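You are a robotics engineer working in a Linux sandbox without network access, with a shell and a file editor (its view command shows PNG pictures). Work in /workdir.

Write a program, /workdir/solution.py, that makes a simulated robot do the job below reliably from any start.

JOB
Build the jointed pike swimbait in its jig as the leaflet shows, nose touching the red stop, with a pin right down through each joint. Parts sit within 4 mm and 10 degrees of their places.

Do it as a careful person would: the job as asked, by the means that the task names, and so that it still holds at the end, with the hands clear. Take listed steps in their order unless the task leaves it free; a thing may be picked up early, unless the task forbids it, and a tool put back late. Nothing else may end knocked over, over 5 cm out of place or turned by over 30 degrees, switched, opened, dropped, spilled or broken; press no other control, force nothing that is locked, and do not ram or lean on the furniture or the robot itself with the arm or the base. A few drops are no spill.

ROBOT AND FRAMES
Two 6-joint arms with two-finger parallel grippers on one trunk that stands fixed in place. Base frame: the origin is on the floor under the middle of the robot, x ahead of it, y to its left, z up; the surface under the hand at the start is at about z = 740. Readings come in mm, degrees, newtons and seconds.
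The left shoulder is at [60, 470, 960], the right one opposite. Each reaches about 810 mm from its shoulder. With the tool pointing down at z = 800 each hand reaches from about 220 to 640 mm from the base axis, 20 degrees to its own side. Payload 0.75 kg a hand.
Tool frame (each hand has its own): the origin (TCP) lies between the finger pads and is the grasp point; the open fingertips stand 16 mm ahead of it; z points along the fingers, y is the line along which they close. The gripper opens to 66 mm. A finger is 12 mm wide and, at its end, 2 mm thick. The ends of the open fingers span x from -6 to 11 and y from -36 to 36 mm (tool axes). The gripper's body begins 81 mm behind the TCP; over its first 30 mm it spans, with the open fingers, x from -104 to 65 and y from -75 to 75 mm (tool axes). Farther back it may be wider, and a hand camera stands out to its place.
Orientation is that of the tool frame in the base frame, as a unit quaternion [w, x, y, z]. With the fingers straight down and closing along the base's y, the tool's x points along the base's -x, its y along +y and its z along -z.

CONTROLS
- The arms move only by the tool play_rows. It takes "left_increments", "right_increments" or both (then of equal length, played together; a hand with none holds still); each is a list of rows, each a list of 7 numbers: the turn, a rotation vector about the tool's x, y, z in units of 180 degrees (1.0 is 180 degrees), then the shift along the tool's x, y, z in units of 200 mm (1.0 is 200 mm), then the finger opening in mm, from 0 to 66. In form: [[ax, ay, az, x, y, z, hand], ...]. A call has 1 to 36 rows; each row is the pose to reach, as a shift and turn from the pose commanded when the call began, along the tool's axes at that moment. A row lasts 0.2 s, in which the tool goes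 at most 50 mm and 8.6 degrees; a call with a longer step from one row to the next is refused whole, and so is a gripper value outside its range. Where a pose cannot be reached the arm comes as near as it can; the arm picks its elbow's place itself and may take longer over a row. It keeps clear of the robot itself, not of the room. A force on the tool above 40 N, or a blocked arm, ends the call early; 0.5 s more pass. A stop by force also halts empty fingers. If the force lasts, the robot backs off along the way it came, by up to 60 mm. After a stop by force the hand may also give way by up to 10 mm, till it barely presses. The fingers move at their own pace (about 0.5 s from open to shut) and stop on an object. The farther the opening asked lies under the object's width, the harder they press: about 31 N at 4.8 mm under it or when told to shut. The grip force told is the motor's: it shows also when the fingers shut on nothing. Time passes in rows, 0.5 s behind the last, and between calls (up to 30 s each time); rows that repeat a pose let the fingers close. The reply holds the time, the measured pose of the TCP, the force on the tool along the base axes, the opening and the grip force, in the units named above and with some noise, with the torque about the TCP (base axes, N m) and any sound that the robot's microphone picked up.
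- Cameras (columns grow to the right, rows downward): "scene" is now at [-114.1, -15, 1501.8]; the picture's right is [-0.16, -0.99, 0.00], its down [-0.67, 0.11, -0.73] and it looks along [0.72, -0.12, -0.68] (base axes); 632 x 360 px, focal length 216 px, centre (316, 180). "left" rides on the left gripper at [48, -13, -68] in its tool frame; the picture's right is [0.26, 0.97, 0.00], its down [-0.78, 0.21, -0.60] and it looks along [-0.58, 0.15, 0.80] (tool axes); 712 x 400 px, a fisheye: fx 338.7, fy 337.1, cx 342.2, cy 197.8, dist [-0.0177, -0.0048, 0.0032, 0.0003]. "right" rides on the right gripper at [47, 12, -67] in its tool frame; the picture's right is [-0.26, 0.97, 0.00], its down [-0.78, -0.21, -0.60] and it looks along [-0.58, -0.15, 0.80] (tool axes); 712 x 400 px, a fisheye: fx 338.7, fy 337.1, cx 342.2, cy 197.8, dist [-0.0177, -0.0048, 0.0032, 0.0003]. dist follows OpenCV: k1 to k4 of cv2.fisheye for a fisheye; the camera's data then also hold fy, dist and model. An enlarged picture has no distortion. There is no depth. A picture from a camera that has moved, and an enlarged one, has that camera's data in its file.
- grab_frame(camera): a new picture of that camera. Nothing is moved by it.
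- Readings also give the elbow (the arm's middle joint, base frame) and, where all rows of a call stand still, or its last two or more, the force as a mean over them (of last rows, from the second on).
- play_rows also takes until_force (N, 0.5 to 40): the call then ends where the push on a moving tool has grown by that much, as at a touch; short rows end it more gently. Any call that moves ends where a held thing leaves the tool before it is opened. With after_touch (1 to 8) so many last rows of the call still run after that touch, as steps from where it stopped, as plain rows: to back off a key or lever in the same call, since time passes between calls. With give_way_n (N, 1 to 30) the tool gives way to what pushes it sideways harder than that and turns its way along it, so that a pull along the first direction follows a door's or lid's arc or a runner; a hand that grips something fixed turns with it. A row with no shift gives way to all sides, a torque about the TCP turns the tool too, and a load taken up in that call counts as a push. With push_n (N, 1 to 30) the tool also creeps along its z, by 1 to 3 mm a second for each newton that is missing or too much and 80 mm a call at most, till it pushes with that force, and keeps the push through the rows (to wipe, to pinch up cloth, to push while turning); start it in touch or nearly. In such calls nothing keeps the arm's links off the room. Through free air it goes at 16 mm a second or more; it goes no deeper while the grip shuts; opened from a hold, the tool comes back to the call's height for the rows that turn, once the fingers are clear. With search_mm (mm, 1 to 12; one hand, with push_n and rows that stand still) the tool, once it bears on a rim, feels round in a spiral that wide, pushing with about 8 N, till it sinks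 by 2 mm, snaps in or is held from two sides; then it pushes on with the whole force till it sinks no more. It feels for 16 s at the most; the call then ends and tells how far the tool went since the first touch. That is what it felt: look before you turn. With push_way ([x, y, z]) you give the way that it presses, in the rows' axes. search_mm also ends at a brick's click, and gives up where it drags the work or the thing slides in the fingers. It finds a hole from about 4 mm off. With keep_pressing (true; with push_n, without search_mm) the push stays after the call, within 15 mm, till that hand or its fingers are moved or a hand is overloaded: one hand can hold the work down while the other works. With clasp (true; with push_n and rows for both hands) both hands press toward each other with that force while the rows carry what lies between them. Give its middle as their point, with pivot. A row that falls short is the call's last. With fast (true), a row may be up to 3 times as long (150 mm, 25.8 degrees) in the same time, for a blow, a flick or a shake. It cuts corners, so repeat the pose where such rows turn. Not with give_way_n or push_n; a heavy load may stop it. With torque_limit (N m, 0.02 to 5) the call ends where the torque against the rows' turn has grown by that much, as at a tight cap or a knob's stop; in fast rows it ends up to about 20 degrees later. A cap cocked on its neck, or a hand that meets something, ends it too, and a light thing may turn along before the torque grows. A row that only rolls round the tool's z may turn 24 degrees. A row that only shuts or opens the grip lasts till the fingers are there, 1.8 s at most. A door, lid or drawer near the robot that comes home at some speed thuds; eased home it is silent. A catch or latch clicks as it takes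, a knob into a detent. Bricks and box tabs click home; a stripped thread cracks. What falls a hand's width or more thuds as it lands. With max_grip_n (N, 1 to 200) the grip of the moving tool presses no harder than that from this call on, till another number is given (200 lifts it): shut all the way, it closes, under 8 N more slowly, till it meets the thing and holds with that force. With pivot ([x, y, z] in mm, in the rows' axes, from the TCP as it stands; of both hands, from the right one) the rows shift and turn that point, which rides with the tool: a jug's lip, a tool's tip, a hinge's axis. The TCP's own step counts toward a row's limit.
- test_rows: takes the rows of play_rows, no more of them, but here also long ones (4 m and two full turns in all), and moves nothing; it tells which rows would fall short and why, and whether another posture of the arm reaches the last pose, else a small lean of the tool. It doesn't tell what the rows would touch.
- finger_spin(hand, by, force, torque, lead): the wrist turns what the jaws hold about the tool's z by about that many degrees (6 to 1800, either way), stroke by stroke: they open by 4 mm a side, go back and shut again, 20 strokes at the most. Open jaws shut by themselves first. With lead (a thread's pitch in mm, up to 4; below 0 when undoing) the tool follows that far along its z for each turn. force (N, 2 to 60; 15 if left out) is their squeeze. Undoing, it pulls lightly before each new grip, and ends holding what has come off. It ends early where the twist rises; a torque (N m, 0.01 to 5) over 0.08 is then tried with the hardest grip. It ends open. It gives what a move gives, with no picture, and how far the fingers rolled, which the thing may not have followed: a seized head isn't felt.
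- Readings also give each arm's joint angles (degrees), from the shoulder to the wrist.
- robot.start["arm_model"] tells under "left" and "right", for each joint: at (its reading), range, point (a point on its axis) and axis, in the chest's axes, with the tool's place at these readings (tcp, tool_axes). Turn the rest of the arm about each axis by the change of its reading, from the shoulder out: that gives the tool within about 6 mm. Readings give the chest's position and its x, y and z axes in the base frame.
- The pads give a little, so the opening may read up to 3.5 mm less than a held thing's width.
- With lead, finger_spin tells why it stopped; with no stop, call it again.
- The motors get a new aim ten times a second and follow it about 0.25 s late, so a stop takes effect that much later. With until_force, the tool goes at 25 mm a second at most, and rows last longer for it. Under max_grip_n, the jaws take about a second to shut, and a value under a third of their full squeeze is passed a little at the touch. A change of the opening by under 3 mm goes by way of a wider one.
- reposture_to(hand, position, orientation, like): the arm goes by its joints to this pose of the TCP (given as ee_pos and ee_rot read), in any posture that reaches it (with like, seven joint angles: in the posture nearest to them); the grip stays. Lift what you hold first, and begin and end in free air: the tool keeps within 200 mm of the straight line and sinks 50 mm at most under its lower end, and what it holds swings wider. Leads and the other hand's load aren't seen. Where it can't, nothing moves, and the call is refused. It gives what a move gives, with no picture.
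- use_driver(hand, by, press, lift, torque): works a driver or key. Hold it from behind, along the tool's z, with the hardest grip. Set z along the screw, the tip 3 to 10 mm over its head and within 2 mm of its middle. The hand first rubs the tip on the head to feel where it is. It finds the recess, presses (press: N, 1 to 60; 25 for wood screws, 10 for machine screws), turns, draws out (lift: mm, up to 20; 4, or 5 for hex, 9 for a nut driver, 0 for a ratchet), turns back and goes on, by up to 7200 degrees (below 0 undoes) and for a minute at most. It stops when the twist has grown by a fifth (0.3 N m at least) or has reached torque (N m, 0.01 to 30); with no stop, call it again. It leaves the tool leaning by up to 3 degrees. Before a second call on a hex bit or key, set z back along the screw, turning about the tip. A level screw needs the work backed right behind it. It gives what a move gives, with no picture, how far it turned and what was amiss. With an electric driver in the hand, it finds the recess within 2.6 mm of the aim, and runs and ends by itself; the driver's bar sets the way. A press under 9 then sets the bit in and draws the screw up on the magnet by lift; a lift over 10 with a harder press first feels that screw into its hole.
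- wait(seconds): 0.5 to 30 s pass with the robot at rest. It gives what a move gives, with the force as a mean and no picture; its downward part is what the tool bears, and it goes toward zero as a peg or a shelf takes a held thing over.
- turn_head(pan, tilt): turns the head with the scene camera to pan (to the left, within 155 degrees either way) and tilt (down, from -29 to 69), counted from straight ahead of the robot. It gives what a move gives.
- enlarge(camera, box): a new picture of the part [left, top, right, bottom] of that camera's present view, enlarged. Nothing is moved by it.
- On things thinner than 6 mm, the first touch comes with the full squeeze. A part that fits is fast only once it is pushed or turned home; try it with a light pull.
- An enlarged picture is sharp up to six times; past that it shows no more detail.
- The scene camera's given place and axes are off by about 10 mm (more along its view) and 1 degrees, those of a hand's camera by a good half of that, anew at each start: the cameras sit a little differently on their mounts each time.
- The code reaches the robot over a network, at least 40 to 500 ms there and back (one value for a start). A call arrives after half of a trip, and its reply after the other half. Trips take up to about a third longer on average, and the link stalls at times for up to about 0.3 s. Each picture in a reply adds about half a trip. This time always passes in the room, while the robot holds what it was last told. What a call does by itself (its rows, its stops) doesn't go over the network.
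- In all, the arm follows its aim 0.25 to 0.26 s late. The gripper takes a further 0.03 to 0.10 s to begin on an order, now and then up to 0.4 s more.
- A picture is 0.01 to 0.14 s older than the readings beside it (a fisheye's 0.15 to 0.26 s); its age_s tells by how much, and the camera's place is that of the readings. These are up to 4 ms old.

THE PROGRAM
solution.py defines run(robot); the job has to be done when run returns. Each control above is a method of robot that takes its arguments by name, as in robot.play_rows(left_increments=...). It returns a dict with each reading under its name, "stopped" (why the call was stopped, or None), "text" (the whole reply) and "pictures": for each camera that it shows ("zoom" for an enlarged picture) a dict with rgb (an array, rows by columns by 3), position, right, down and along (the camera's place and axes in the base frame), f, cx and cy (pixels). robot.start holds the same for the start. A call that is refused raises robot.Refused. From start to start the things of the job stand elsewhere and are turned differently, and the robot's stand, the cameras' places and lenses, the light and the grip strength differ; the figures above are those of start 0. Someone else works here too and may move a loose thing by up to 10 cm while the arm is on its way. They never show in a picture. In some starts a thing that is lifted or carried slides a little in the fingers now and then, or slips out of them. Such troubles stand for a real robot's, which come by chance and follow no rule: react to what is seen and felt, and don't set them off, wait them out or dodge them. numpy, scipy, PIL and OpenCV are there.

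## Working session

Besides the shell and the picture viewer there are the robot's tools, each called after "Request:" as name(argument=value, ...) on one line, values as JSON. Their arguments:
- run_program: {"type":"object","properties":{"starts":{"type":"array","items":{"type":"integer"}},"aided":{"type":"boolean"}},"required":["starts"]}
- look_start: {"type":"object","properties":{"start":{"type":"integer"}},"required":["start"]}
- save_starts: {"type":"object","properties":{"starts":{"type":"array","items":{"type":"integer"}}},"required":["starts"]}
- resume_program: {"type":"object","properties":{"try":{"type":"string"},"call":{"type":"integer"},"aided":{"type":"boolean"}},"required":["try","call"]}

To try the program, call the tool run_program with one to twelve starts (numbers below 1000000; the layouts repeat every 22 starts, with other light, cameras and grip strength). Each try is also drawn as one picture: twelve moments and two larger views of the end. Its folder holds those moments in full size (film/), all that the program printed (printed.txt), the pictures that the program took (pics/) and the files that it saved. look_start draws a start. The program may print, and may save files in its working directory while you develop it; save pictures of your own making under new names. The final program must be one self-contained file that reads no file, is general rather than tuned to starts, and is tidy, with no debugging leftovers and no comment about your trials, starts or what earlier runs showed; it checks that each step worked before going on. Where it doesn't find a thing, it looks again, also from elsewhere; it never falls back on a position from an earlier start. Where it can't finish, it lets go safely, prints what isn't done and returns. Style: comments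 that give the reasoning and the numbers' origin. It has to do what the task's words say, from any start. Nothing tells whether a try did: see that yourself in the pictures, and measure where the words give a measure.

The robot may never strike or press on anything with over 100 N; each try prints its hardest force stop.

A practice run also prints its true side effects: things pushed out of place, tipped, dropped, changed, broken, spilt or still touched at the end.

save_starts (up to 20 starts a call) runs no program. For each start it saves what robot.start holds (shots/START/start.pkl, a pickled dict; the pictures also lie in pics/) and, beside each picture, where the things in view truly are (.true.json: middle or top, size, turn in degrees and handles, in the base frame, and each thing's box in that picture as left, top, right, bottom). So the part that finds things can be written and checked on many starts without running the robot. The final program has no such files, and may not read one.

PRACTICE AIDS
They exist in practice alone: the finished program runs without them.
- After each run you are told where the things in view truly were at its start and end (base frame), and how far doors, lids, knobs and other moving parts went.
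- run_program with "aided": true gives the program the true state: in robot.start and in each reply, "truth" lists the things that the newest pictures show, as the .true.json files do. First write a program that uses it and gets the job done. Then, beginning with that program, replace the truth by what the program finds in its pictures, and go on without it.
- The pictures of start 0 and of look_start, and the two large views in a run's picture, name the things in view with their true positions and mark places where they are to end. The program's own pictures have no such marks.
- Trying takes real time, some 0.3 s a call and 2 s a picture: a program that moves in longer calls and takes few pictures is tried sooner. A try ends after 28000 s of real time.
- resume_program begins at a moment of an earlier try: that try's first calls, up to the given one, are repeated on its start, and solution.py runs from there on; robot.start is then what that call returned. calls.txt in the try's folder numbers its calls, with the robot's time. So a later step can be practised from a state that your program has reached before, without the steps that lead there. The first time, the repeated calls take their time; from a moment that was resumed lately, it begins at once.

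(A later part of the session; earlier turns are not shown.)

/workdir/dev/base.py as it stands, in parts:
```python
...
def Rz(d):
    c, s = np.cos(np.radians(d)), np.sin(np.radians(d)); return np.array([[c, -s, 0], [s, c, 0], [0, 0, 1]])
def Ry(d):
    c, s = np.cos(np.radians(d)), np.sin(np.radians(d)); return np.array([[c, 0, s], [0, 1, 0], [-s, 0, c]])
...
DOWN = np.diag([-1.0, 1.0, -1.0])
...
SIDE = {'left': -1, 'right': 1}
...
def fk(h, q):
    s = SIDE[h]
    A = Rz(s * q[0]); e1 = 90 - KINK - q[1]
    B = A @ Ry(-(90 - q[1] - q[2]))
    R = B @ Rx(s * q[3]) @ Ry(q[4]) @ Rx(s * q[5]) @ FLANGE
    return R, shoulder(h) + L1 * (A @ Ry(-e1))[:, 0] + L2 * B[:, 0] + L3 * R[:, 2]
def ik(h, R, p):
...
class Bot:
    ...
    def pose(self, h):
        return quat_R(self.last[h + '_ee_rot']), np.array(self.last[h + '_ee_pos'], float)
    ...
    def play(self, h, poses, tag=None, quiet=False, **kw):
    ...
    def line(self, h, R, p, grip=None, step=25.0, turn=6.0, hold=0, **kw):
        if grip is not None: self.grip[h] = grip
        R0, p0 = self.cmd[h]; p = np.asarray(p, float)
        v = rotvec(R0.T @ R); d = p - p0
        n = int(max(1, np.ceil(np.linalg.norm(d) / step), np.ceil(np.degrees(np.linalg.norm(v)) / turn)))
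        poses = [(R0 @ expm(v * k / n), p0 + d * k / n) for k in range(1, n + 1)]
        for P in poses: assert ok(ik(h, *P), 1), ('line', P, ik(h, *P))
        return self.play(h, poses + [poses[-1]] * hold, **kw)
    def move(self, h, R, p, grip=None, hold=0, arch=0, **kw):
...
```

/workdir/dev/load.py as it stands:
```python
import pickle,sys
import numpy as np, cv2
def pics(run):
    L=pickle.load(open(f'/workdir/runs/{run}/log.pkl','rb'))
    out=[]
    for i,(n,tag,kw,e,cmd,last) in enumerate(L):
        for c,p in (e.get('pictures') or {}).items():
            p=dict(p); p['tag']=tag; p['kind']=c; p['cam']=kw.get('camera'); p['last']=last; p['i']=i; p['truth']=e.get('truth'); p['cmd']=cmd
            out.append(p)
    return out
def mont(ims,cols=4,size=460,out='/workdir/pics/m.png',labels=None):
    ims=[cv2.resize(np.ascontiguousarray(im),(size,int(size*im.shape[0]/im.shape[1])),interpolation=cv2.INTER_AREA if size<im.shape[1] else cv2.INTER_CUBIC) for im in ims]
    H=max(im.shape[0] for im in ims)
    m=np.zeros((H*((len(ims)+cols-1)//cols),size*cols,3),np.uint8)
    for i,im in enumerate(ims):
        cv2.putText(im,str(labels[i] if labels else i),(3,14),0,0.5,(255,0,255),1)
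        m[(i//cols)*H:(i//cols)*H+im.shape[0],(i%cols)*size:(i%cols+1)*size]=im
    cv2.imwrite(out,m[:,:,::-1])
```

```bash
cd /workdir; cat runs/006_start0/printed.txt; python3 - <<'EOF'
import sys; sys.path.insert(0,'dev')
from load import *
P=pics('006_start0')
def g(im): return (255*(im/255.)**0.6).astype(np.uint8)
mont([g(p['rgb']) for p in P],4,480,'pics/m.png',[p['tag'] for p in P])
EOF
```

```text
move right None cmd [ 300. -420. 1000.] err [-0.7  3.1 -1.2] [0.8  0.   0.11] F [2.9, 1.2, 0.8] w 66.2 None t 2.7
move left None cmd [380. 120. 900.] err [ 0.1 -2.6  5.1] [-0.69 -0.57 -0.23] F [0.7, -0.9, 1.1] w 66.2 None t 5.0
move right None cmd [ 384.8  -102.13  962.58] err [ 0.8  -5.07  0.02] [ 0.07  0.25 -0.42] F [-3.4, -2.5, -1.0] w 66.2 None t 9.2
move right None cmd [239.59 -50.21 942.88] err [ 2.21 -1.59 -1.48] [-0.54 -0.34 -0.13] F [2.0, 4.5, 0.1] w 66.2 None t 12.2
move left None cmd [380. 120. 900.] err [-1. -1.  1.] [-0.08  0.08 -0.4 ] F [-0.6, 0.3, 0.2] w 66.2 None t 16.3
move right None cmd [ 384.8  -102.13  962.58] err [-4.1  -0.37  1.02] [ 0.09 -0.08  0.18] F [-3.7, -2.5, -0.9] w 66.2 None t 18.9
move left None cmd [380. 120. 900.] err [ 0.  -0.5  0.8] [ 0.   -0.16  0.32] F [0.1, -0.2, 0.1] w 66.2 None t 26.3
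move right None cmd [ 384.8  -102.13  962.58] err [-3.   -0.27  1.52] [ 0.23 -0.04  0.1 ] F [-2.5, -1.2, -0.4] w 66.2 None t 27.7
move left None cmd [ 300.  420. 1000.] err [ 1.  -3.2 -0.2] [-0.8   0.   -1.03] F [1.8, -2.0, 0.4] w 66.2 None t 31.4
move right None cmd [485.  40. 880.] err [ 0.3 -4.5  0.9] [-0.25  0.3   0.  ] F [-5.0, -5.1, 1.3] w 66.2 None t 34.2
move right None cmd [485.  40. 880.] err [ 0.4 -4.2  1. ] [-0.19  0.27 -0.05] F [-4.0, -4.0, 0.4] w 66.2 None t 35.9
move right None cmd [485.  40. 880.] err [ 1.3 -4.1  1.5] [-0.27  0.05 -0.31] F [-4.0, -5.2, 0.8] w 30.0 None t 38.2
move right None cmd [485.  40. 880.] err [ 1.3 -3.5  2.2] [-0.22  0.19 -0.25] F [-4.5, -4.7, 0.6] w 7.8 None t 40.6
move right None cmd [485.  40. 880.] err [ 1.2 -2.7  2.5] [-0.1   0.08 -0.09] F [-1.1, -1.8, 1.6] w 0.0 None t 42.9
wait pos [ 1.  -2.4  2.3] dq [-0.23 -0.4   0.21  0.27  0.32 -0.35] F [-2.3, -2.5, 1.2] 46.0
wait pos [ 1.1 -2.2  2.1] dq [-0.22 -0.34  0.14  0.26  0.33 -0.34] F [-1.3, -1.7, 0.4] 48.7
wait pos [ 1. -2.  2.] dq [-0.23 -0.28 -0.01  0.5   0.53 -0.65] F [-0.3, -2.4, 1.0] 51.5
wait pos [ 0.9 -1.8  1.8] dq [-0.21 -0.25 -0.03  0.46  0.52 -0.59] F [-1.3, -1.3, 1.2] 54.2
ax0 1 pos [ 0.5 -1.8  2.1] dq [-0.08 -0.48  0.39  0.08  0.23 -0.17] F [-2.8, -3.4, 1.5] 55.4
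ax0 2 pos [ 0.4 -1.5  1.3] dq [-0.   -0.48  0.54  0.21  0.17 -0.36] F [-4.2, -4.4, 1.2] 56.5
ax0 3 pos [ 0.6 -1.2  0.5] dq [ 0.07 -0.47  0.66  0.18  0.05 -0.37] F [-5.5, -5.4, 0.5] 57.6
ax0 4 pos [ 0.9 -0.2  0.5] dq [ 0.18 -0.38  0.44  0.09  0.28 -0.19] F [-5.2, -4.7, 1.6] 58.8
ax0 6 pos [1.8 1.3 0.5] dq [ 0.34 -0.33  0.41  0.02  0.14 -0.09] F [-4.0, -4.7, 1.5] 59.9
ax0 8 pos [4.3 1.4 1. ] dq [ 0.25 -0.29  0.22  0.6   0.3  -0.67] F [-4.9, -4.8, 0.7] 61.0
ax0 7 pos [4.6 1.3 1. ] dq [ 0.19 -0.14 -0.02  0.35  0.35 -0.55] F [-3.0, -2.9, 1.1] 62.2
ax0 6 pos [4.7 1.2 0.9] dq [ 0.09 -0.01 -0.26  0.53  0.45 -0.78] F [-2.2, -2.5, 1.2] 63.3
ax0 4 pos [ 4.5  0.4 -0.5] dq [-0.09  0.26 -0.56  0.68  0.61 -0.74] F [0.4, 0.9, 0.2] 64.5
ax0 2 pos [ 4.4 -0.8 -2.5] dq [-0.24  0.55 -0.78  0.33  0.74 -0.36] F [2.3, 2.3, -1.5] 65.6
ax0 0 pos [ 3.7 -1.7 -4.2] dq [-0.39  0.77 -0.95  0.43  0.86 -0.53] F [3.9, 3.3, -0.4] 66.7
ax0 -2 pos [ 1.8 -2.4 -7.2] dq [-0.47  1.   -0.88  0.8   0.79 -0.86] F [3.7, 4.2, -1.1] 67.9
ax0 -4 pos [ -0.7  -2.5 -10. ] dq [-0.42  1.21 -0.75  0.59  0.59 -0.64] F [4.8, 4.7, -0.8] 69.0
ax0 0 pos [ -1.1  -2.5 -10.2] dq [-0.11  0.72  0.12  0.43  0.4  -0.15] F [-2.3, -2.2, -1.4] 70.2
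ax1 1 pos [-1.  -2.4 -9.8] dq [-0.18  0.56  0.35  0.56  0.34 -0.33] F [-1.5, -0.7, -1.8] 71.3
ax1 2 pos [-0.5 -1.1 -7.6] dq [-0.19  0.45  0.15  0.45  0.55 -0.25] F [-2.8, -3.1, -0.6] 72.5
ax1 3 pos [ 0.3 -0.5 -5.7] dq [-0.28  0.23  0.31  0.57  0.31 -0.36] F [-1.4, -3.1, -0.1] 73.6
ax1 4 pos [ 1.2  0.4 -3.8] dq [-0.31  0.12  0.21  0.3   0.35 -0.35] F [-3.5, -3.9, -0.4] 74.7
ax1 6 pos [2.8 2.  0.6] dq [-0.45 -0.23  0.16  0.39  0.36 -0.5 ] F [-3.6, -4.4, 0.2] 75.9
ax1 8 pos [2.8 4.  0.9] dq [-0.45 -0.26  0.15  0.39  0.39 -0.49] F [-3.5, -5.5, -0.2] 77.0
ax1 7 pos [2.8 4.1 0.9] dq [-0.37 -0.08 -0.18  0.26  0.55 -0.32] F [-0.3, -1.7, 1.2] 78.1
ax1 6 pos [2.5 4.3 0.8] dq [-0.32  0.09 -0.52  0.53  0.76 -0.47] F [0.2, -1.0, 0.8] 79.3
ax1 4 pos [2.5 4.5 0.7] dq [-0.17  0.4  -1.    0.29  0.78 -0.03] F [2.0, 1.8, 1.0] 80.5
ax1 2 pos [ 0.8  3.  -3.6] dq [-0.07  0.73 -0.92  0.6   0.74 -0.34] F [2.5, 3.9, -0.8] 81.6
ax1 0 pos [-0.6  1.8 -7. ] dq [ 0.08  1.07 -1.03  0.55  0.87 -0.27] F [2.3, 4.7, -0.1] 82.7
ax1 -2 pos [ -3.4  -0.5 -12.5] dq [ 0.29  1.28 -0.51  0.15  0.59  0.08] F [4.7, 5.9, -1.2] 83.9
ax1 -4 pos [ -3.7  -1.8 -13.2] dq [ 0.37  1.41 -0.61  0.    0.56  0.27] F [4.4, 5.7, -0.7] 85.0
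ax1 0 pos [ -2.2  -1.2 -10.2] dq [ 0.03  0.79 -0.03  0.41  0.52 -0.54] F [-1.5, -2.6, -0.6] 86.2
ax2 1 pos [-2.1 -1.2 -9.9] dq [ 0.03  0.86 -0.02  0.42  0.44 -0.56] F [-0.5, -0.8, -1.5] 87.3
ax2 2 pos [-2.1 -1.3 -9.8] dq [ 0.05  0.98 -0.14  0.21  0.63 -0.32] F [0.5, 1.1, -0.9] 88.5
ax2 3 pos [-2.3 -1.5 -9.7] dq [ 0.05  1.    0.01  0.2   0.46 -0.31] F [2.0, 1.0, -2.6] 89.6
ax2 4 pos [-2.5 -1.7 -9.6] dq [-0.    1.03  0.1   0.66  0.38 -0.71] F [-0.6, -1.5, -1.8] 90.8
ax2 6 pos [-2.8 -2.1 -9.8] dq [ 0.02  1.17  0.21  0.43  0.32 -0.46] F [-0.2, -0.9, -1.9] 91.9
ax2 8 pos [-3.  -2.2 -9.6] dq [ 0.05  1.32  0.22  0.24  0.29 -0.29] F [1.7, 1.8, -2.3] 93.1
ax2 7 pos [-2.9 -2.1 -9.1] dq [ 0.05  1.22  0.1   0.25  0.51 -0.3 ] F [1.4, 0.5, -2.5] 94.2
ax2 6 pos [-2.6 -1.8 -8.6] dq [ 0.02  1.14  0.02  0.42  0.54 -0.45] F [-0.3, -0.3, -1.7] 95.4
ax2 4 pos [-2.2 -1.6 -7.9] dq [-0.02  0.94 -0.07  0.69  0.65 -0.75] F [1.2, 0.2, -1.2] 96.5
ax2 2 pos [-1.7 -0.9 -6.9] dq [ 0.01  0.74 -0.12  0.49  0.5  -0.51] F [1.2, 0.9, -0.2] 97.7
ax2 0 pos [-1.5 -0.7 -6.5] dq [ 0.02  0.58 -0.31  0.37  0.84 -0.3 ] F [-0.4, 1.0, -1.1] 98.8
ax2 -2 pos [-0.9 -0.2 -5.9] dq [ 0.02  0.41 -0.37  0.27  0.72 -0.22] F [-0.4, -0.8, -0.7] 99.9
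ax2 -4 pos [-0.2  0.5 -4.7] dq [ 0.01  0.23 -0.53  0.3   0.73 -0.25] F [2.1, 1.4, 1.5] 101.1
ax2 0 pos [-1.  -0.1 -5.8] dq [ 0.01  0.6  -0.35  0.45  0.58 -0.42] F [-0.4, 0.0, -0.4] 102.2
```

View /workdir/pics/m.png

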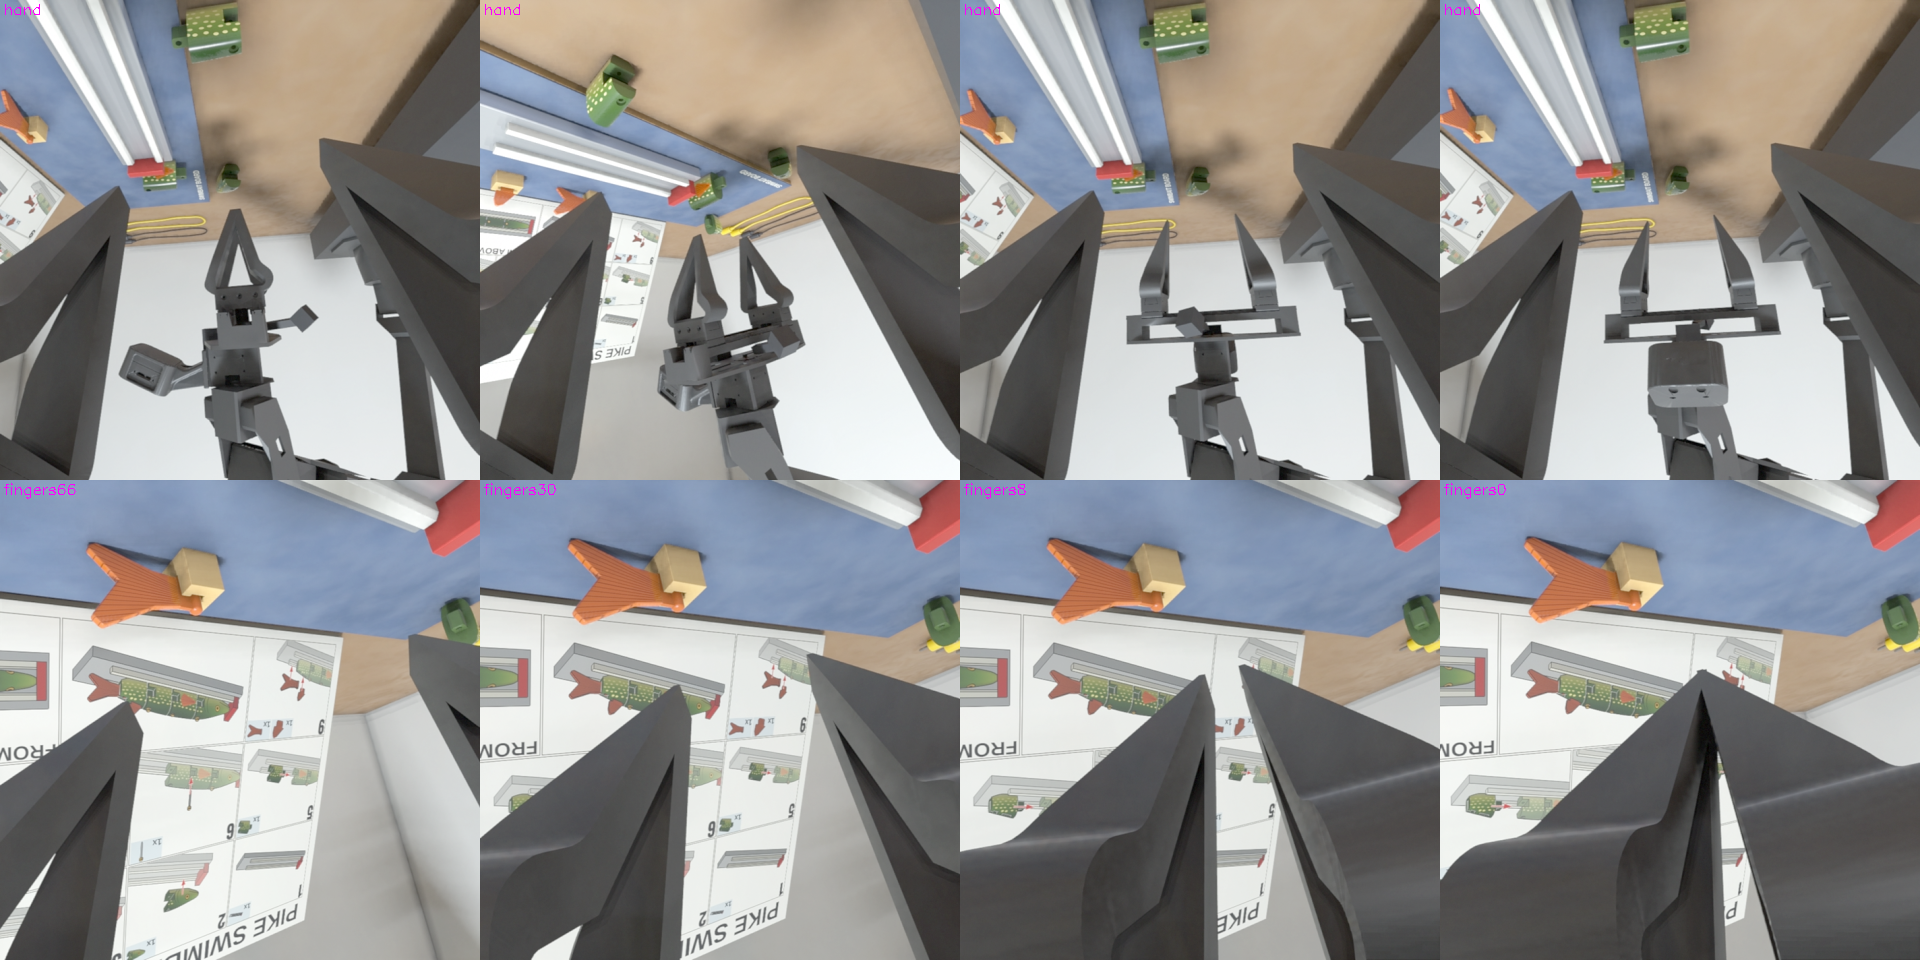

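```bash
cd /workdir && cat > dev/e5.py <<'EOF'
def run(robot):
    b = Bot(robot)
    data = []
    for h, R, p in (('right', Rz(50) @ Ry(-45) @ DOWN, np.array([485., 40, 870])), ('left', Rz(-90) @ Ry(-25) @ DOWN, np.array([485., 100, 870]))):
        b.move('left' if h == 'right' else 'right', DOWN, [300, 420 * SIDE[h], 1000])
        b.move(h, R, p, hold=2)
        q0 = ik(h, R, p)
        amp = np.array([0.45, 0.9, 0.7, 0.4, 0.4, 0.4])
        seq = [3, 2, 1, 0.5, 0, -0.25, -0.5, -0.75, -1, -1.25, -1.5, -1.75, -2, -2, -2, -1, -0.5, -0.25, 0, 0.25, 0.5, 0.75, 1, 1.25, 1.5, 1.5, 1.5, 0, -1, -1.5, 0, 1, 1.5]
        for sg in ([1, 1, 1, 1, 1, 1], [1, -1, 1, -1, -1, 1]):
            for s in seq:
                q = q0 + amp * s * np.array(sg)
                r = b.play(h, [fk(h, q)] * 2, quiet=True)
                data.append((h, q, np.delete(r[h + '_joint angles'], 2), b.pose(h), r[h + '_wrist_force'], r[h + '_torque'], r['time']))
    pickle.dump(data, open('data.pkl', 'wb'))
EOF
cat dev/base.py dev/e5.py > solution.py
```

```text
(no output)
```

Request:
run_program(starts=[0,1,2])

```text
start 0: the program crashed; ended at 6 s after 3 calls; force stops 0; side effects: none; picture: runs/007_start0/film.png
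truly, at the start (base frame, mm): pike head middle [379.0, 300.0, 761.0], turned -109.0 degrees; pike chest segment middle [467.0, 223.0, 773.0], turned -5.0 degrees; pike belly segment middle [389.0, 1.0, 762.0], turned -178.0 degrees; pike tail segment middle [585.0, 369.0, 772.0], turned 75.0 degrees; hinge pin middle [559.0, -139.0, 772.0], turned -90.0 degrees; hinge pin middle [559.0, -209.0, 772.0], turned -90.0 degrees; tail fin middle [600.0, 72.0, 774.0], turned -90.0 degrees; dorsal fin middle [600.0, -22.0, 779.0], turned -90.0 degrees; swimbait jig middle [485.0, 47.0, 771.0], turned -90.0 degrees; swimbait board middle [530.0, 50.0, 756.0], turned -90.0 degrees; black lead middle [521.0, -415.0, 742.0]
truly, at the end (base frame, mm): pike head middle [379.0, 300.0, 761.0], turned -109.0 degrees; pike chest segment middle [467.0, 223.0, 773.0], turned -5.0 degrees; pike belly segment middle [389.0, 1.0, 762.0], turned -178.0 degrees; pike tail segment middle [585.0, 369.0, 772.0], turned 75.0 degrees; hinge pin middle [559.0, -209.0, 772.0], turned -90.0 degrees; tail fin middle [600.0, 72.0, 774.0], turned -90.0 degrees; dorsal fin middle [600.0, -22.0, 779.0], turned -90.0 degrees; swimbait jig middle [485.0, 47.0, 771.0], turned -90.0 degrees; swimbait board middle [530.0, 50.0, 756.0], turned -90.0 degrees; swimbait leaflet middle [762.0, 103.0, 873.0], turned -90.0 degrees; yellow lead middle [520.0, 515.0, 742.0]; black lead middle [521.0, 600.0, 742.0]
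move left None cmd [ 300.  420. 1000.] err [ 1.  -2.3 -0.5] [-0.46  0.34  0.23] F [2.8, -1.9, 0.9] w 66.2 None t 2.3
move right None cmd [485.  40. 870.] err [-1.2  1.8  3.1] [0.2  0.18 0.08] F [-1.2, 0.1, 0.9] w 66.2 None t 5.4
Traceback (most recent call last):
  File "solution.py", line 171, in run
    r = b.play(h, [fk(h, q)] * 2, quiet=True)
  File "solution.py", line 73, in play
    r = self.call('play_rows', tag=tag, **{h + '_increments': rows}, **kw)
  File "solution.py", line 57, in call
    r = getattr(self.r, name)(**kw)
Refused: row 1 steps farther than a row can; nothing moved

start 1: the program crashed; ended at 6 s after 3 calls; force stops 0; side effects: none; picture: runs/007_start1/film.png
truly, at the start (base frame, mm): pike head middle [455.0, 333.0, 772.0], turned -76.0 degrees; pike chest segment middle [609.0, 330.0, 773.0], turned -9.0 degrees; pike belly segment middle [442.0, -223.0, 773.0], turned 150.0 degrees; pike tail segment middle [519.0, 341.0, 772.0], turned -115.0 degrees; tail fin middle [600.0, 72.0, 774.0], turned -90.0 degrees; swimbait jig middle [485.0, 47.0, 771.0], turned -90.0 degrees; swimbait board middle [530.0, 50.0, 756.0], turned -90.0 degrees; black lead middle [521.0, -415.0, 742.0]; yellow lead middle [520.0, -500.0, 742.0]; black plug middle [646.0, -395.0, 747.0], turned -90.0 degrees; black plug middle [646.0, -435.0, 747.0], turned -90.0 degrees
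truly, at the end (base frame, mm): pike head middle [455.0, 333.0, 772.0], turned -76.0 degrees; pike chest segment middle [609.0, 330.0, 773.0], turned -9.0 degrees; pike belly segment middle [442.0, -223.0, 773.0], turned 150.0 degrees; pike tail segment middle [519.0, 341.0, 772.0], turned -115.0 degrees; tail fin middle [600.0, 72.0, 774.0], turned -90.0 degrees; dorsal fin middle [600.0, -22.0, 779.0], turned -90.0 degrees; swimbait jig middle [485.0, 47.0, 771.0], turned -90.0 degrees; swimbait board middle [530.0, 50.0, 756.0], turned -90.0 degrees; swimbait leaflet middle [811.0, 74.0, 873.0], turned -91.0 degrees; yellow lead middle [520.0, 515.0, 742.0]; black lead middle [521.0, 600.0, 742.0]; yellow plug middle [648.0, 495.0, 747.0], turned -90.0 degrees; yellow plug middle [648.0, 535.0, 747.0], turned -90.0 degrees
move left None cmd [ 300.  420. 1000.] err [ 0.3 -2.  -0.4] [-0.57  0.23  0.11] F [3.0, -1.6, 1.5] w 65.9 None t 2.6
move right None cmd [485.  40. 870.] err [ 0.5 -3.  -2.3] [-0.56  0.32 -0.24] F [-3.6, -4.4, 1.5] w 66.0 None t 5.7
Traceback (most recent call last):
  File "solution.py", line 171, in run
    r = b.play(h, [fk(h, q)] * 2, quiet=True)
  File "solution.py", line 73, in play
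    r = self.call('play_rows', tag=tag, **{h + '_increments': rows}, **kw)
  File "solution.py", line 57, in call
    r = getattr(self.r, name)(**kw)
Refused: row 1 steps farther than a row can; nothing moved

start 2: the program crashed; ended at 6 s after 3 calls; force stops 0; side effects: none; picture: runs/007_start2/film.png
truly, at the start (base frame, mm): pike head middle [588.0, 174.0, 772.0], turned 177.0 degrees; pike chest segment middle [607.0, 276.0, 773.0], turned -134.0 degrees; pike belly segment middle [382.0, 155.0, 765.0], turned -25.0 degrees; pike tail segment middle [526.0, 433.0, 751.0], turned 34.0 degrees; hinge pin middle [559.0, -139.0, 772.0], turned -90.0 degrees; tail fin middle [600.0, 72.0, 774.0], turned -90.0 degrees; dorsal fin middle [600.0, -22.0, 779.0], turned -90.0 degrees; swimbait jig middle [485.0, 47.0, 771.0], turned -90.0 degrees; swimbait board middle [530.0, 50.0, 756.0], turned -90.0 degrees; black lead middle [521.0, -415.0, 742.0]; black plug middle [646.0, -395.0, 747.0], turned -90.0 degrees; yellow lead middle [520.0, -500.0, 742.0]
truly, at the end (base frame, mm): pike head middle [588.0, 174.0, 772.0], turned 177.0 degrees; pike chest segment middle [607.0, 276.0, 773.0], turned -134.0 degrees; pike belly segment middle [382.0, 155.0, 765.0], turned -25.0 degrees; pike tail segment middle [526.0, 433.0, 751.0], turned 34.0 degrees; tail fin middle [600.0, 72.0, 774.0], turned -90.0 degrees; dorsal fin middle [600.0, -22.0, 779.0], turned -90.0 degrees; swimbait jig middle [485.0, 47.0, 771.0], turned -90.0 degrees; swimbait board middle [530.0, 50.0, 756.0], turned -90.0 degrees; swimbait leaflet middle [783.0, 81.0, 873.0], turned -88.0 degrees; yellow lead middle [520.0, 515.0, 742.0]; black lead middle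 [521.0, 600.0, 742.0]; yellow plug middle [648.0, 535.0, 747.0], turned -90.0 degrees
move left None cmd [ 300.  420. 1000.] err [ 1.7 -3.4 -1.6] [-0.46  0.11  0.  ] F [2.2, -0.7, 0.8] w 65.9 None t 2.3
move right None cmd [485.  40. 870.] err [ 2.8 -3.8 -0.8] [-0.69  0.3  -0.56] F [-4.3, -6.1, 1.0] w 65.9 None t 5.4
Traceback (most recent call last):
  File "solution.py", line 171, in run
    r = b.play(h, [fk(h, q)] * 2, quiet=True)
  File "solution.py", line 73, in play
    r = self.call('play_rows', tag=tag, **{h + '_increments': rows}, **kw)
  File "solution.py", line 57, in call
    r = getattr(self.r, name)(**kw)
Refused: row 1 steps farther than a row can; nothing moved
```

```bash
cd /workdir; python3 -c "import matplotlib" ; ls runs; cat > dev/plot.py <<'EOF'
import numpy as np, cv2
COL=[(255,0,0),(0,140,0),(0,0,255),(200,120,0),(160,0,160),(0,160,160),(0,0,0)]
def panel(series,title='',W=310,H=240,lines=True):
    im=np.full((H,W,3),255,np.uint8)
    X=np.concatenate([s[0] for s in series]);Y=np.concatenate([s[1] for s in series])
    x0,x1,y0,y1=X.min(),X.max()+1e-9,Y.min(),Y.max()+1e-9
    f=lambda x,y:(int(15+(x-x0)/(x1-x0)*(W-30)),int(H-15-(y-y0)/(y1-y0)*(H-35)))
    if y0<0<y1: cv2.line(im,f(x0,0),f(x1,0),(200,200,200))
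    if x0<0<x1: cv2.line(im,f(0,y0),f(0,y1),(200,200,200))
    for k,(x,y) in enumerate(series):
        pts=[f(a,b) for a,b in zip(x,y)]
        for i,p in enumerate(pts):
            cv2.circle(im,p,2,COL[k%7],-1)
            if i and lines: cv2.line(im,pts[i-1],p,COL[k%7],1,cv2.LINE_AA)
    cv2.putText(im,f'{title} x[{x0:.2f},{x1:.2f}] y[{y0:.2f},{y1:.2f}]',(2,12),0,0.38,(0,0,0))
    return im
def grid(ims,cols,out='/workdir/pics/m.png'):
    while len(ims)%cols: ims.append(np.full_like(ims[0],255))
    cv2.imwrite(out,np.vstack([np.hstack(ims[i:i+cols]) for i in range(0,len(ims),cols)])[:,:,::-1])
EOF
python3 - <<'EOF'
import sys,glob; sys.path.insert(0,'dev')
from base import *; from plot import *
ims=[]
for h in ('right','left'):
  for j in range(6):
    S=[]
    for f in sorted(glob.glob('runs/*/data.pkl')):
        D=[d for d in pickle.load(open(f,'rb')) if d[0]==h]
        qc=np.array([d[1] for d in D]); qm=np.array([d[2] for d in D]); qi=np.array([ik(h,*d[3]) for d in D])
        q=(qm+qi)/2
        q0=qc[4]
        S.append(((qc-q0)[:,j],(q-q0)[:,j]))
        if j==0: print(h,(qm-qi).mean(0),(qm-qi).std(0),q0, [round(d[-1]) for d in D[:5]])
    ims.append(panel(S,f'{h[0]}{j+1}'))
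grid(ims,6)
EOF
```

```text
002_start0
003_start0
004_start0
005_start0
006_start0
007_start0
007_start1
007_start2Traceback (most recent call last):
  File "<string>", line 1, in <module>
    import matplotlib
ModuleNotFoundError: No module named 'matplotlib'
Traceback (most recent call last):
  File "<stdin>", line 14, in <module>
  File "/workdir/dev/plot.py", line 5, in panel
    X=np.concatenate([s[0] for s in series]);Y=np.concatenate([s[1] for s in series])
ValueError: need at least one array to concatenate
```

View /workdir/pics/m.png

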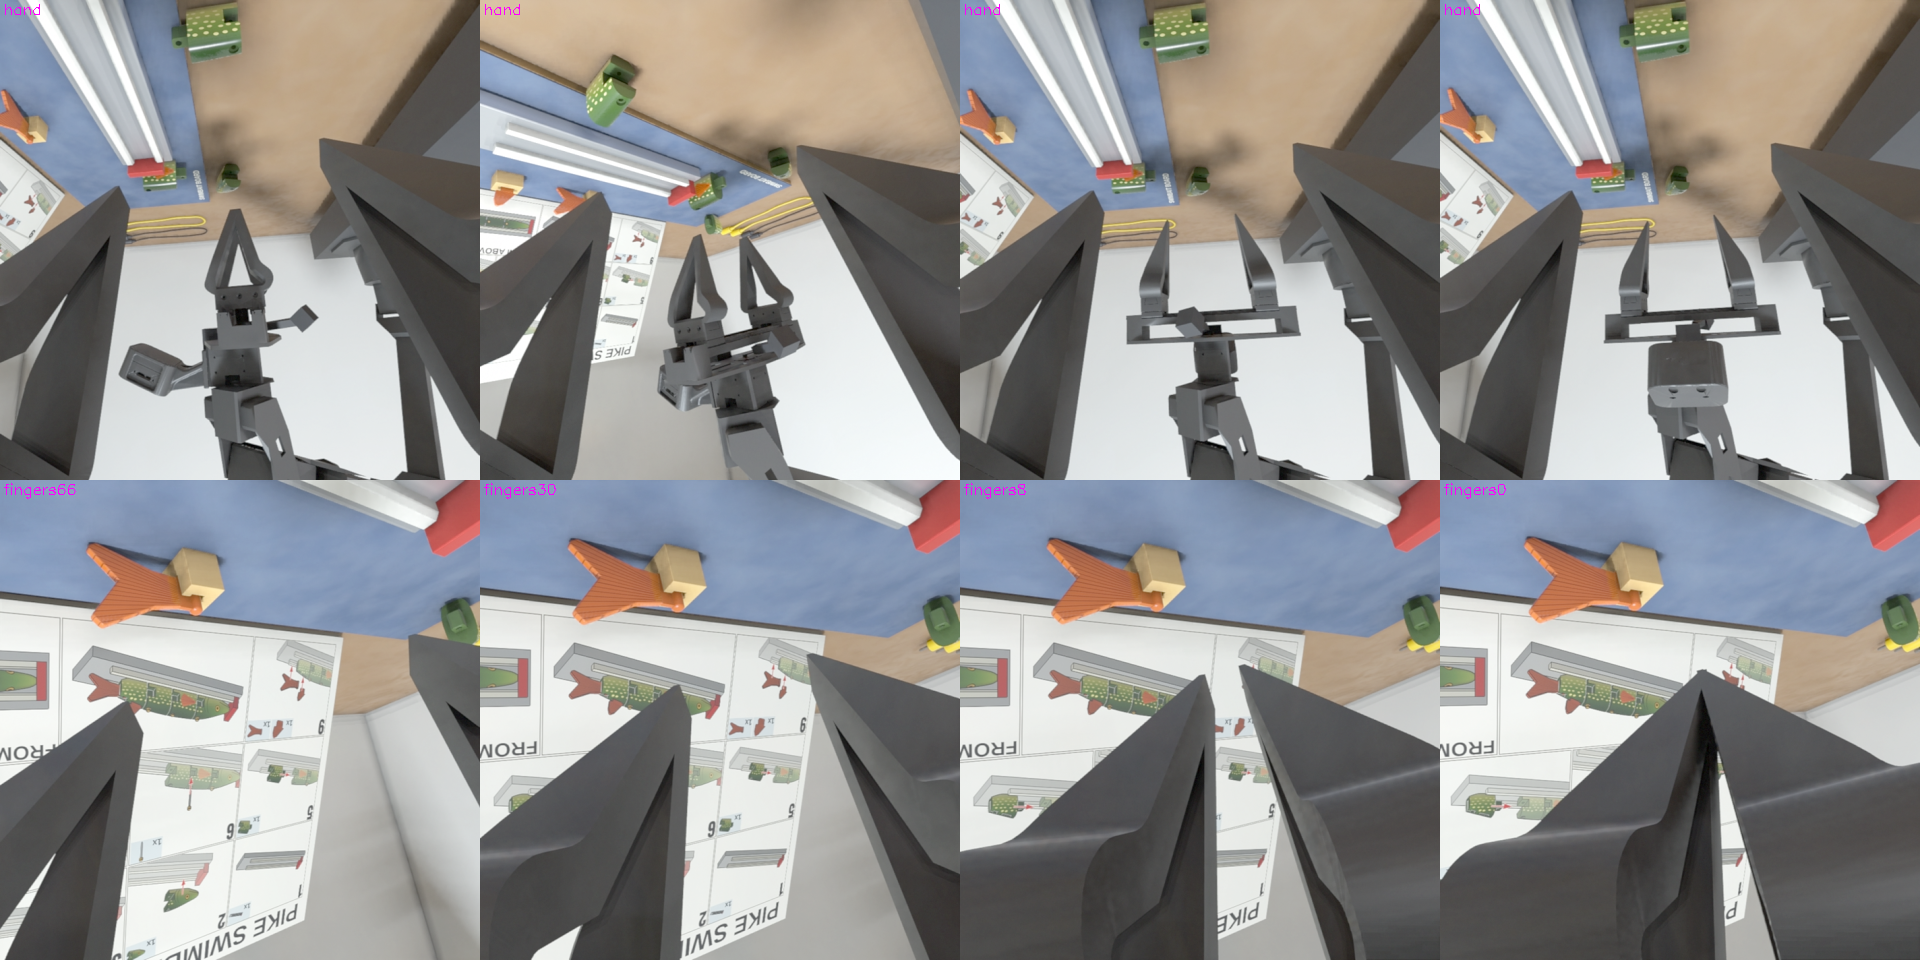

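```bash
cd /workdir && sed -i 's/r = b.play(h, \[fk(h, q)\] \* 2, quiet=True)/r = b.line(h, *fk(h, q), hold=1, quiet=True)/; s/seq = \[3, 2, 1,/seq = [2, 1,/' dev/e5.py && sed -i 's/assert ok(ik(h, \*P), 1)/assert ok(ik(h, *P), 0)/' dev/base.py && cat dev/base.py dev/e5.py > solution.py
```

```text
(no output)
```

Request:
run_program(starts=[0,1,2], aided=true)

```text
start 0: the program ran to its end; ended at 161 s after 132 calls; force stops 0; side effects: none; picture: runs/008_start0/film.png
truly, at the start (base frame, mm): pike head middle [379.0, 300.0, 761.0], turned -109.0 degrees; pike chest segment middle [467.0, 223.0, 773.0], turned -5.0 degrees; pike belly segment middle [389.0, 1.0, 762.0], turned -178.0 degrees; pike tail segment middle [585.0, 369.0, 772.0], turned 75.0 degrees; hinge pin middle [559.0, -139.0, 772.0], turned -90.0 degrees; hinge pin middle [559.0, -209.0, 772.0], turned -90.0 degrees; tail fin middle [600.0, 72.0, 774.0], turned -90.0 degrees; dorsal fin middle [600.0, -22.0, 779.0], turned -90.0 degrees; swimbait jig middle [485.0, 47.0, 771.0], turned -90.0 degrees; swimbait board middle [530.0, 50.0, 756.0], turned -90.0 degrees; black lead middle [521.0, -415.0, 742.0]
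truly, at the end (base frame, mm): pike head middle [379.0, 300.0, 761.0], turned -109.0 degrees; pike chest segment middle [467.0, 223.0, 773.0], turned -5.0 degrees; pike belly segment middle [389.0, 1.0, 762.0], turned -178.0 degrees; pike tail segment middle [585.0, 369.0, 772.0], turned 75.0 degrees; hinge pin middle [559.0, -209.0, 772.0], turned -90.0 degrees; tail fin middle [600.0, 72.0, 774.0], turned -90.0 degrees; swimbait jig middle [485.0, 47.0, 771.0], turned -90.0 degrees; swimbait board middle [530.0, 50.0, 756.0], turned -90.0 degrees; swimbait leaflet middle [762.0, 103.0, 873.0], turned -90.0 degrees; black lead middle [521.0, -415.0, 742.0]; yellow lead middle [520.0, -500.0, 742.0]; black plug middle [646.0, -435.0, 747.0], turned -90.0 degrees; black plug middle [646.0, -395.0, 747.0], turned -90.0 degrees; yellow plug middle [648.0, -480.0, 747.0], turned -90.0 degrees; yellow lead middle [520.0, 515.0, 742.0]; yellow plug middle [648.0, -520.0, 747.0], turned -90.0 degrees
move left None cmd [ 300.  420. 1000.] err [ 1.  -2.3 -0.5] [-0.46  0.34  0.23] F [2.8, -1.9, 0.9] w 66.2 None t 2.3
move right None cmd [485.  40. 870.] err [-1.2  1.8  3.1] [0.2  0.18 0.08] F [-1.2, 0.1, 0.9] w 66.2 None t 5.4
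move right None cmd [ 300. -420. 1000.] err [ 0.9  2.3 -1.7] [ 0.92 -0.23  0.57] F [3.2, 0.5, 0.4] w 66.2 None t 83.5
move left None cmd [485. 100. 870.] err [ 0.   0.6 -0.8] [0.01 0.6  0.45] F [-5.2, 2.9, 0.6] w 66.2 None t 87.3

start 1: the program ran to its end; ended at 148 s after 132 calls; force stops 0; side effects: none; picture: runs/008_start1/film.png
truly, at the start (base frame, mm): pike head middle [455.0, 333.0, 772.0], turned -76.0 degrees; pike chest segment middle [609.0, 330.0, 773.0], turned -9.0 degrees; pike belly segment middle [442.0, -223.0, 773.0], turned 150.0 degrees; pike tail segment middle [519.0, 341.0, 772.0], turned -115.0 degrees; tail fin middle [600.0, 72.0, 774.0], turned -90.0 degrees; swimbait jig middle [485.0, 47.0, 771.0], turned -90.0 degrees; swimbait board middle [530.0, 50.0, 756.0], turned -90.0 degrees; black lead middle [521.0, -415.0, 742.0]; yellow lead middle [520.0, -500.0, 742.0]; black plug middle [646.0, -395.0, 747.0], turned -90.0 degrees; black plug middle [646.0, -435.0, 747.0], turned -90.0 degrees
truly, at the end (base frame, mm): pike head middle [455.0, 333.0, 772.0], turned -76.0 degrees; pike chest segment middle [609.0, 330.0, 773.0], turned -9.0 degrees; pike belly segment middle [442.0, -223.0, 773.0], turned 150.0 degrees; pike tail segment middle [519.0, 341.0, 772.0], turned -115.0 degrees; tail fin middle [600.0, 72.0, 774.0], turned -90.0 degrees; dorsal fin middle [600.0, -22.0, 779.0], turned -90.0 degrees; swimbait jig middle [485.0, 47.0, 771.0], turned -90.0 degrees; swimbait board middle [530.0, 50.0, 756.0], turned -90.0 degrees; swimbait leaflet middle [811.0, 74.0, 873.0], turned -91.0 degrees; black lead middle [521.0, -415.0, 742.0]; yellow lead middle [520.0, -500.0, 742.0];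 black plug middle [646.0, -435.0, 747.0], turned -90.0 degrees; black plug middle [646.0, -395.0, 747.0], turned -90.0 degrees; yellow plug middle [648.0, -480.0, 747.0], turned -90.0 degrees; yellow lead middle [520.0, 515.0, 742.0]; yellow plug middle [648.0, -520.0, 747.0], turned -90.0 degrees
move left None cmd [ 300.  420. 1000.] err [ 0.2 -2.3 -0.4] [-0.57  0.34  0.11] F [3.0, -1.6, 1.5] w 65.9 None t 2.6
move right None cmd [485.  40. 870.] err [ 0.6 -3.2 -2.1] [-0.56  0.32 -0.24] F [-3.7, -4.2, 0.8] w 66.0 None t 5.7
move right None cmd [ 300. -420. 1000.] err [ 3.2  1.9 -1.9] [ 0.34 -0.46  0.57] F [2.8, 1.2, 0.5] w 66.0 None t 77.3
move left None cmd [485. 100. 870.] err [-1.8  2.7 -0.5] [0.25 0.48 0.31] F [-5.1, 2.8, 1.1] w 65.9 None t 81.0

start 2: the program ran to its end; ended at 157 s after 132 calls; force stops 0; side effects: none; picture: runs/008_start2/film.png
truly, at the start (base frame, mm): pike head middle [588.0, 174.0, 772.0], turned 177.0 degrees; pike chest segment middle [607.0, 276.0, 773.0], turned -134.0 degrees; pike belly segment middle [382.0, 155.0, 765.0], turned -25.0 degrees; pike tail segment middle [526.0, 433.0, 751.0], turned 34.0 degrees; hinge pin middle [559.0, -139.0, 772.0], turned -90.0 degrees; tail fin middle [600.0, 72.0, 774.0], turned -90.0 degrees; dorsal fin middle [600.0, -22.0, 779.0], turned -90.0 degrees; swimbait jig middle [485.0, 47.0, 771.0], turned -90.0 degrees; swimbait board middle [530.0, 50.0, 756.0], turned -90.0 degrees; black lead middle [521.0, -415.0, 742.0]; black plug middle [646.0, -395.0, 747.0], turned -90.0 degrees; yellow lead middle [520.0, -500.0, 742.0]
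truly, at the end (base frame, mm): pike head middle [588.0, 174.0, 772.0], turned 177.0 degrees; pike chest segment middle [607.0, 276.0, 773.0], turned -134.0 degrees; pike belly segment middle [382.0, 155.0, 765.0], turned -25.0 degrees; pike tail segment middle [526.0, 433.0, 751.0], turned 34.0 degrees; hinge pin middle [559.0, -174.0, 772.0], turned -90.0 degrees; tail fin middle [600.0, 72.0, 774.0], turned -90.0 degrees; dorsal fin middle [600.0, -22.0, 779.0], turned -90.0 degrees; swimbait jig middle [485.0, 47.0, 771.0], turned -90.0 degrees; swimbait board middle [530.0, 50.0, 756.0], turned -90.0 degrees; swimbait leaflet middle [783.0, 81.0, 873.0], turned -88.0 degrees; black lead middle [521.0, -415.0, 742.0]; yellow lead middle [520.0, -500.0, 742.0]; black plug middle [646.0, -435.0, 747.0], turned -90.0 degrees; black plug middle [646.0, -395.0, 747.0], turned -90.0 degrees; yellow lead middle [520.0, 515.0, 742.0]; yellow plug middle [648.0, -480.0, 747.0], turned -90.0 degrees
move left None cmd [ 300.  420. 1000.] err [ 1.5 -3.1 -1.3] [-0.57  0.    0.  ] F [2.2, -0.6, 0.8] w 65.9 None t 2.2
move right None cmd [485.  40. 870.] err [ 2.8 -3.9 -1.1] [-0.62  0.29 -0.38] F [-4.1, -4.3, 1.4] w 65.9 None t 5.4
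move right None cmd [ 300. -420. 1000.] err [ 0.3  1.9 -1.2] [ 0.57 -0.34  0.46] F [2.4, 0.8, 0.3] w 65.9 None t 81.2
move left None cmd [485. 100. 870.] err [-1.   2.6  1.3] [0.09 0.13 0.22] F [-4.9, 2.9, 0.5] w 65.9 None t 84.9
```

```bash
cd /workdir; cat > dev/a5.py <<'EOF'
import sys,glob; sys.path.insert(0,'dev')
from base import *; from plot import *
ims=[]
for h in ('right','left'):
  for j in range(6):
    S=[]
    for f in sorted(glob.glob('runs/*/data.pkl')):
        D=[d for d in pickle.load(open(f,'rb')) if d[0]==h]
        qc=np.array([d[1] for d in D]); qm=np.array([d[2] for d in D]); qi=np.array([ik(h,*d[3]) for d in D])
        q=(qm+qi)/2
        q0=qc[3]
        S.append(((qc-q0)[:,j],(q-q0)[:,j]))
        if j==0: print(h,(qm-qi).mean(0),(qm-qi).std(0),q0, [round(d[-1]) for d in D[:5]])
    ims.append(panel(S,f'{h[0]}{j+1}'))
grid(ims,6,'pics/p.png')
EOF
python3 dev/a5.py
```

```text
right [ 0.   -0.    0.02  0.    0.02 -0.05] [0.03 0.04 0.07 0.17 0.09 0.19] [50.25 43.58 71.01 -0.5  20.4   0.64] [7, 8, 9, 10, 11]
right [ 0.   -0.01  0.02 -0.    0.02 -0.04] [0.04 0.04 0.07 0.18 0.09 0.2 ] [50.25 43.58 71.01 -0.5  20.4   0.64] [7, 8, 9, 10, 11]
right [-0.01  0.    0.02  0.01  0.01 -0.06] [0.04 0.04 0.06 0.18 0.09 0.2 ] [50.25 43.58 71.01 -0.5  20.4   0.64] [7, 8, 9, 10, 11]
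left [ 0.01  0.01 -0.   -0.06  0.02 -0.  ] [0.03 0.05 0.08 0.07 0.09 0.08] [ 33.9   38.16  72.92  24.75  56.91 -67.57] [89, 90, 91, 92, 93]
left [ 0.01 -0.    0.02 -0.03 -0.01 -0.02] [0.03 0.05 0.08 0.06 0.08 0.07] [ 33.9   38.16  72.92  24.75  56.91 -67.57] [82, 83, 84, 85, 86]
left [ 0.   -0.    0.02 -0.05  0.   -0.03] [0.04 0.05 0.09 0.07 0.08 0.08] [ 33.9   38.16  72.92  24.75  56.91 -67.57] [86, 87, 88, 90, 91]
```

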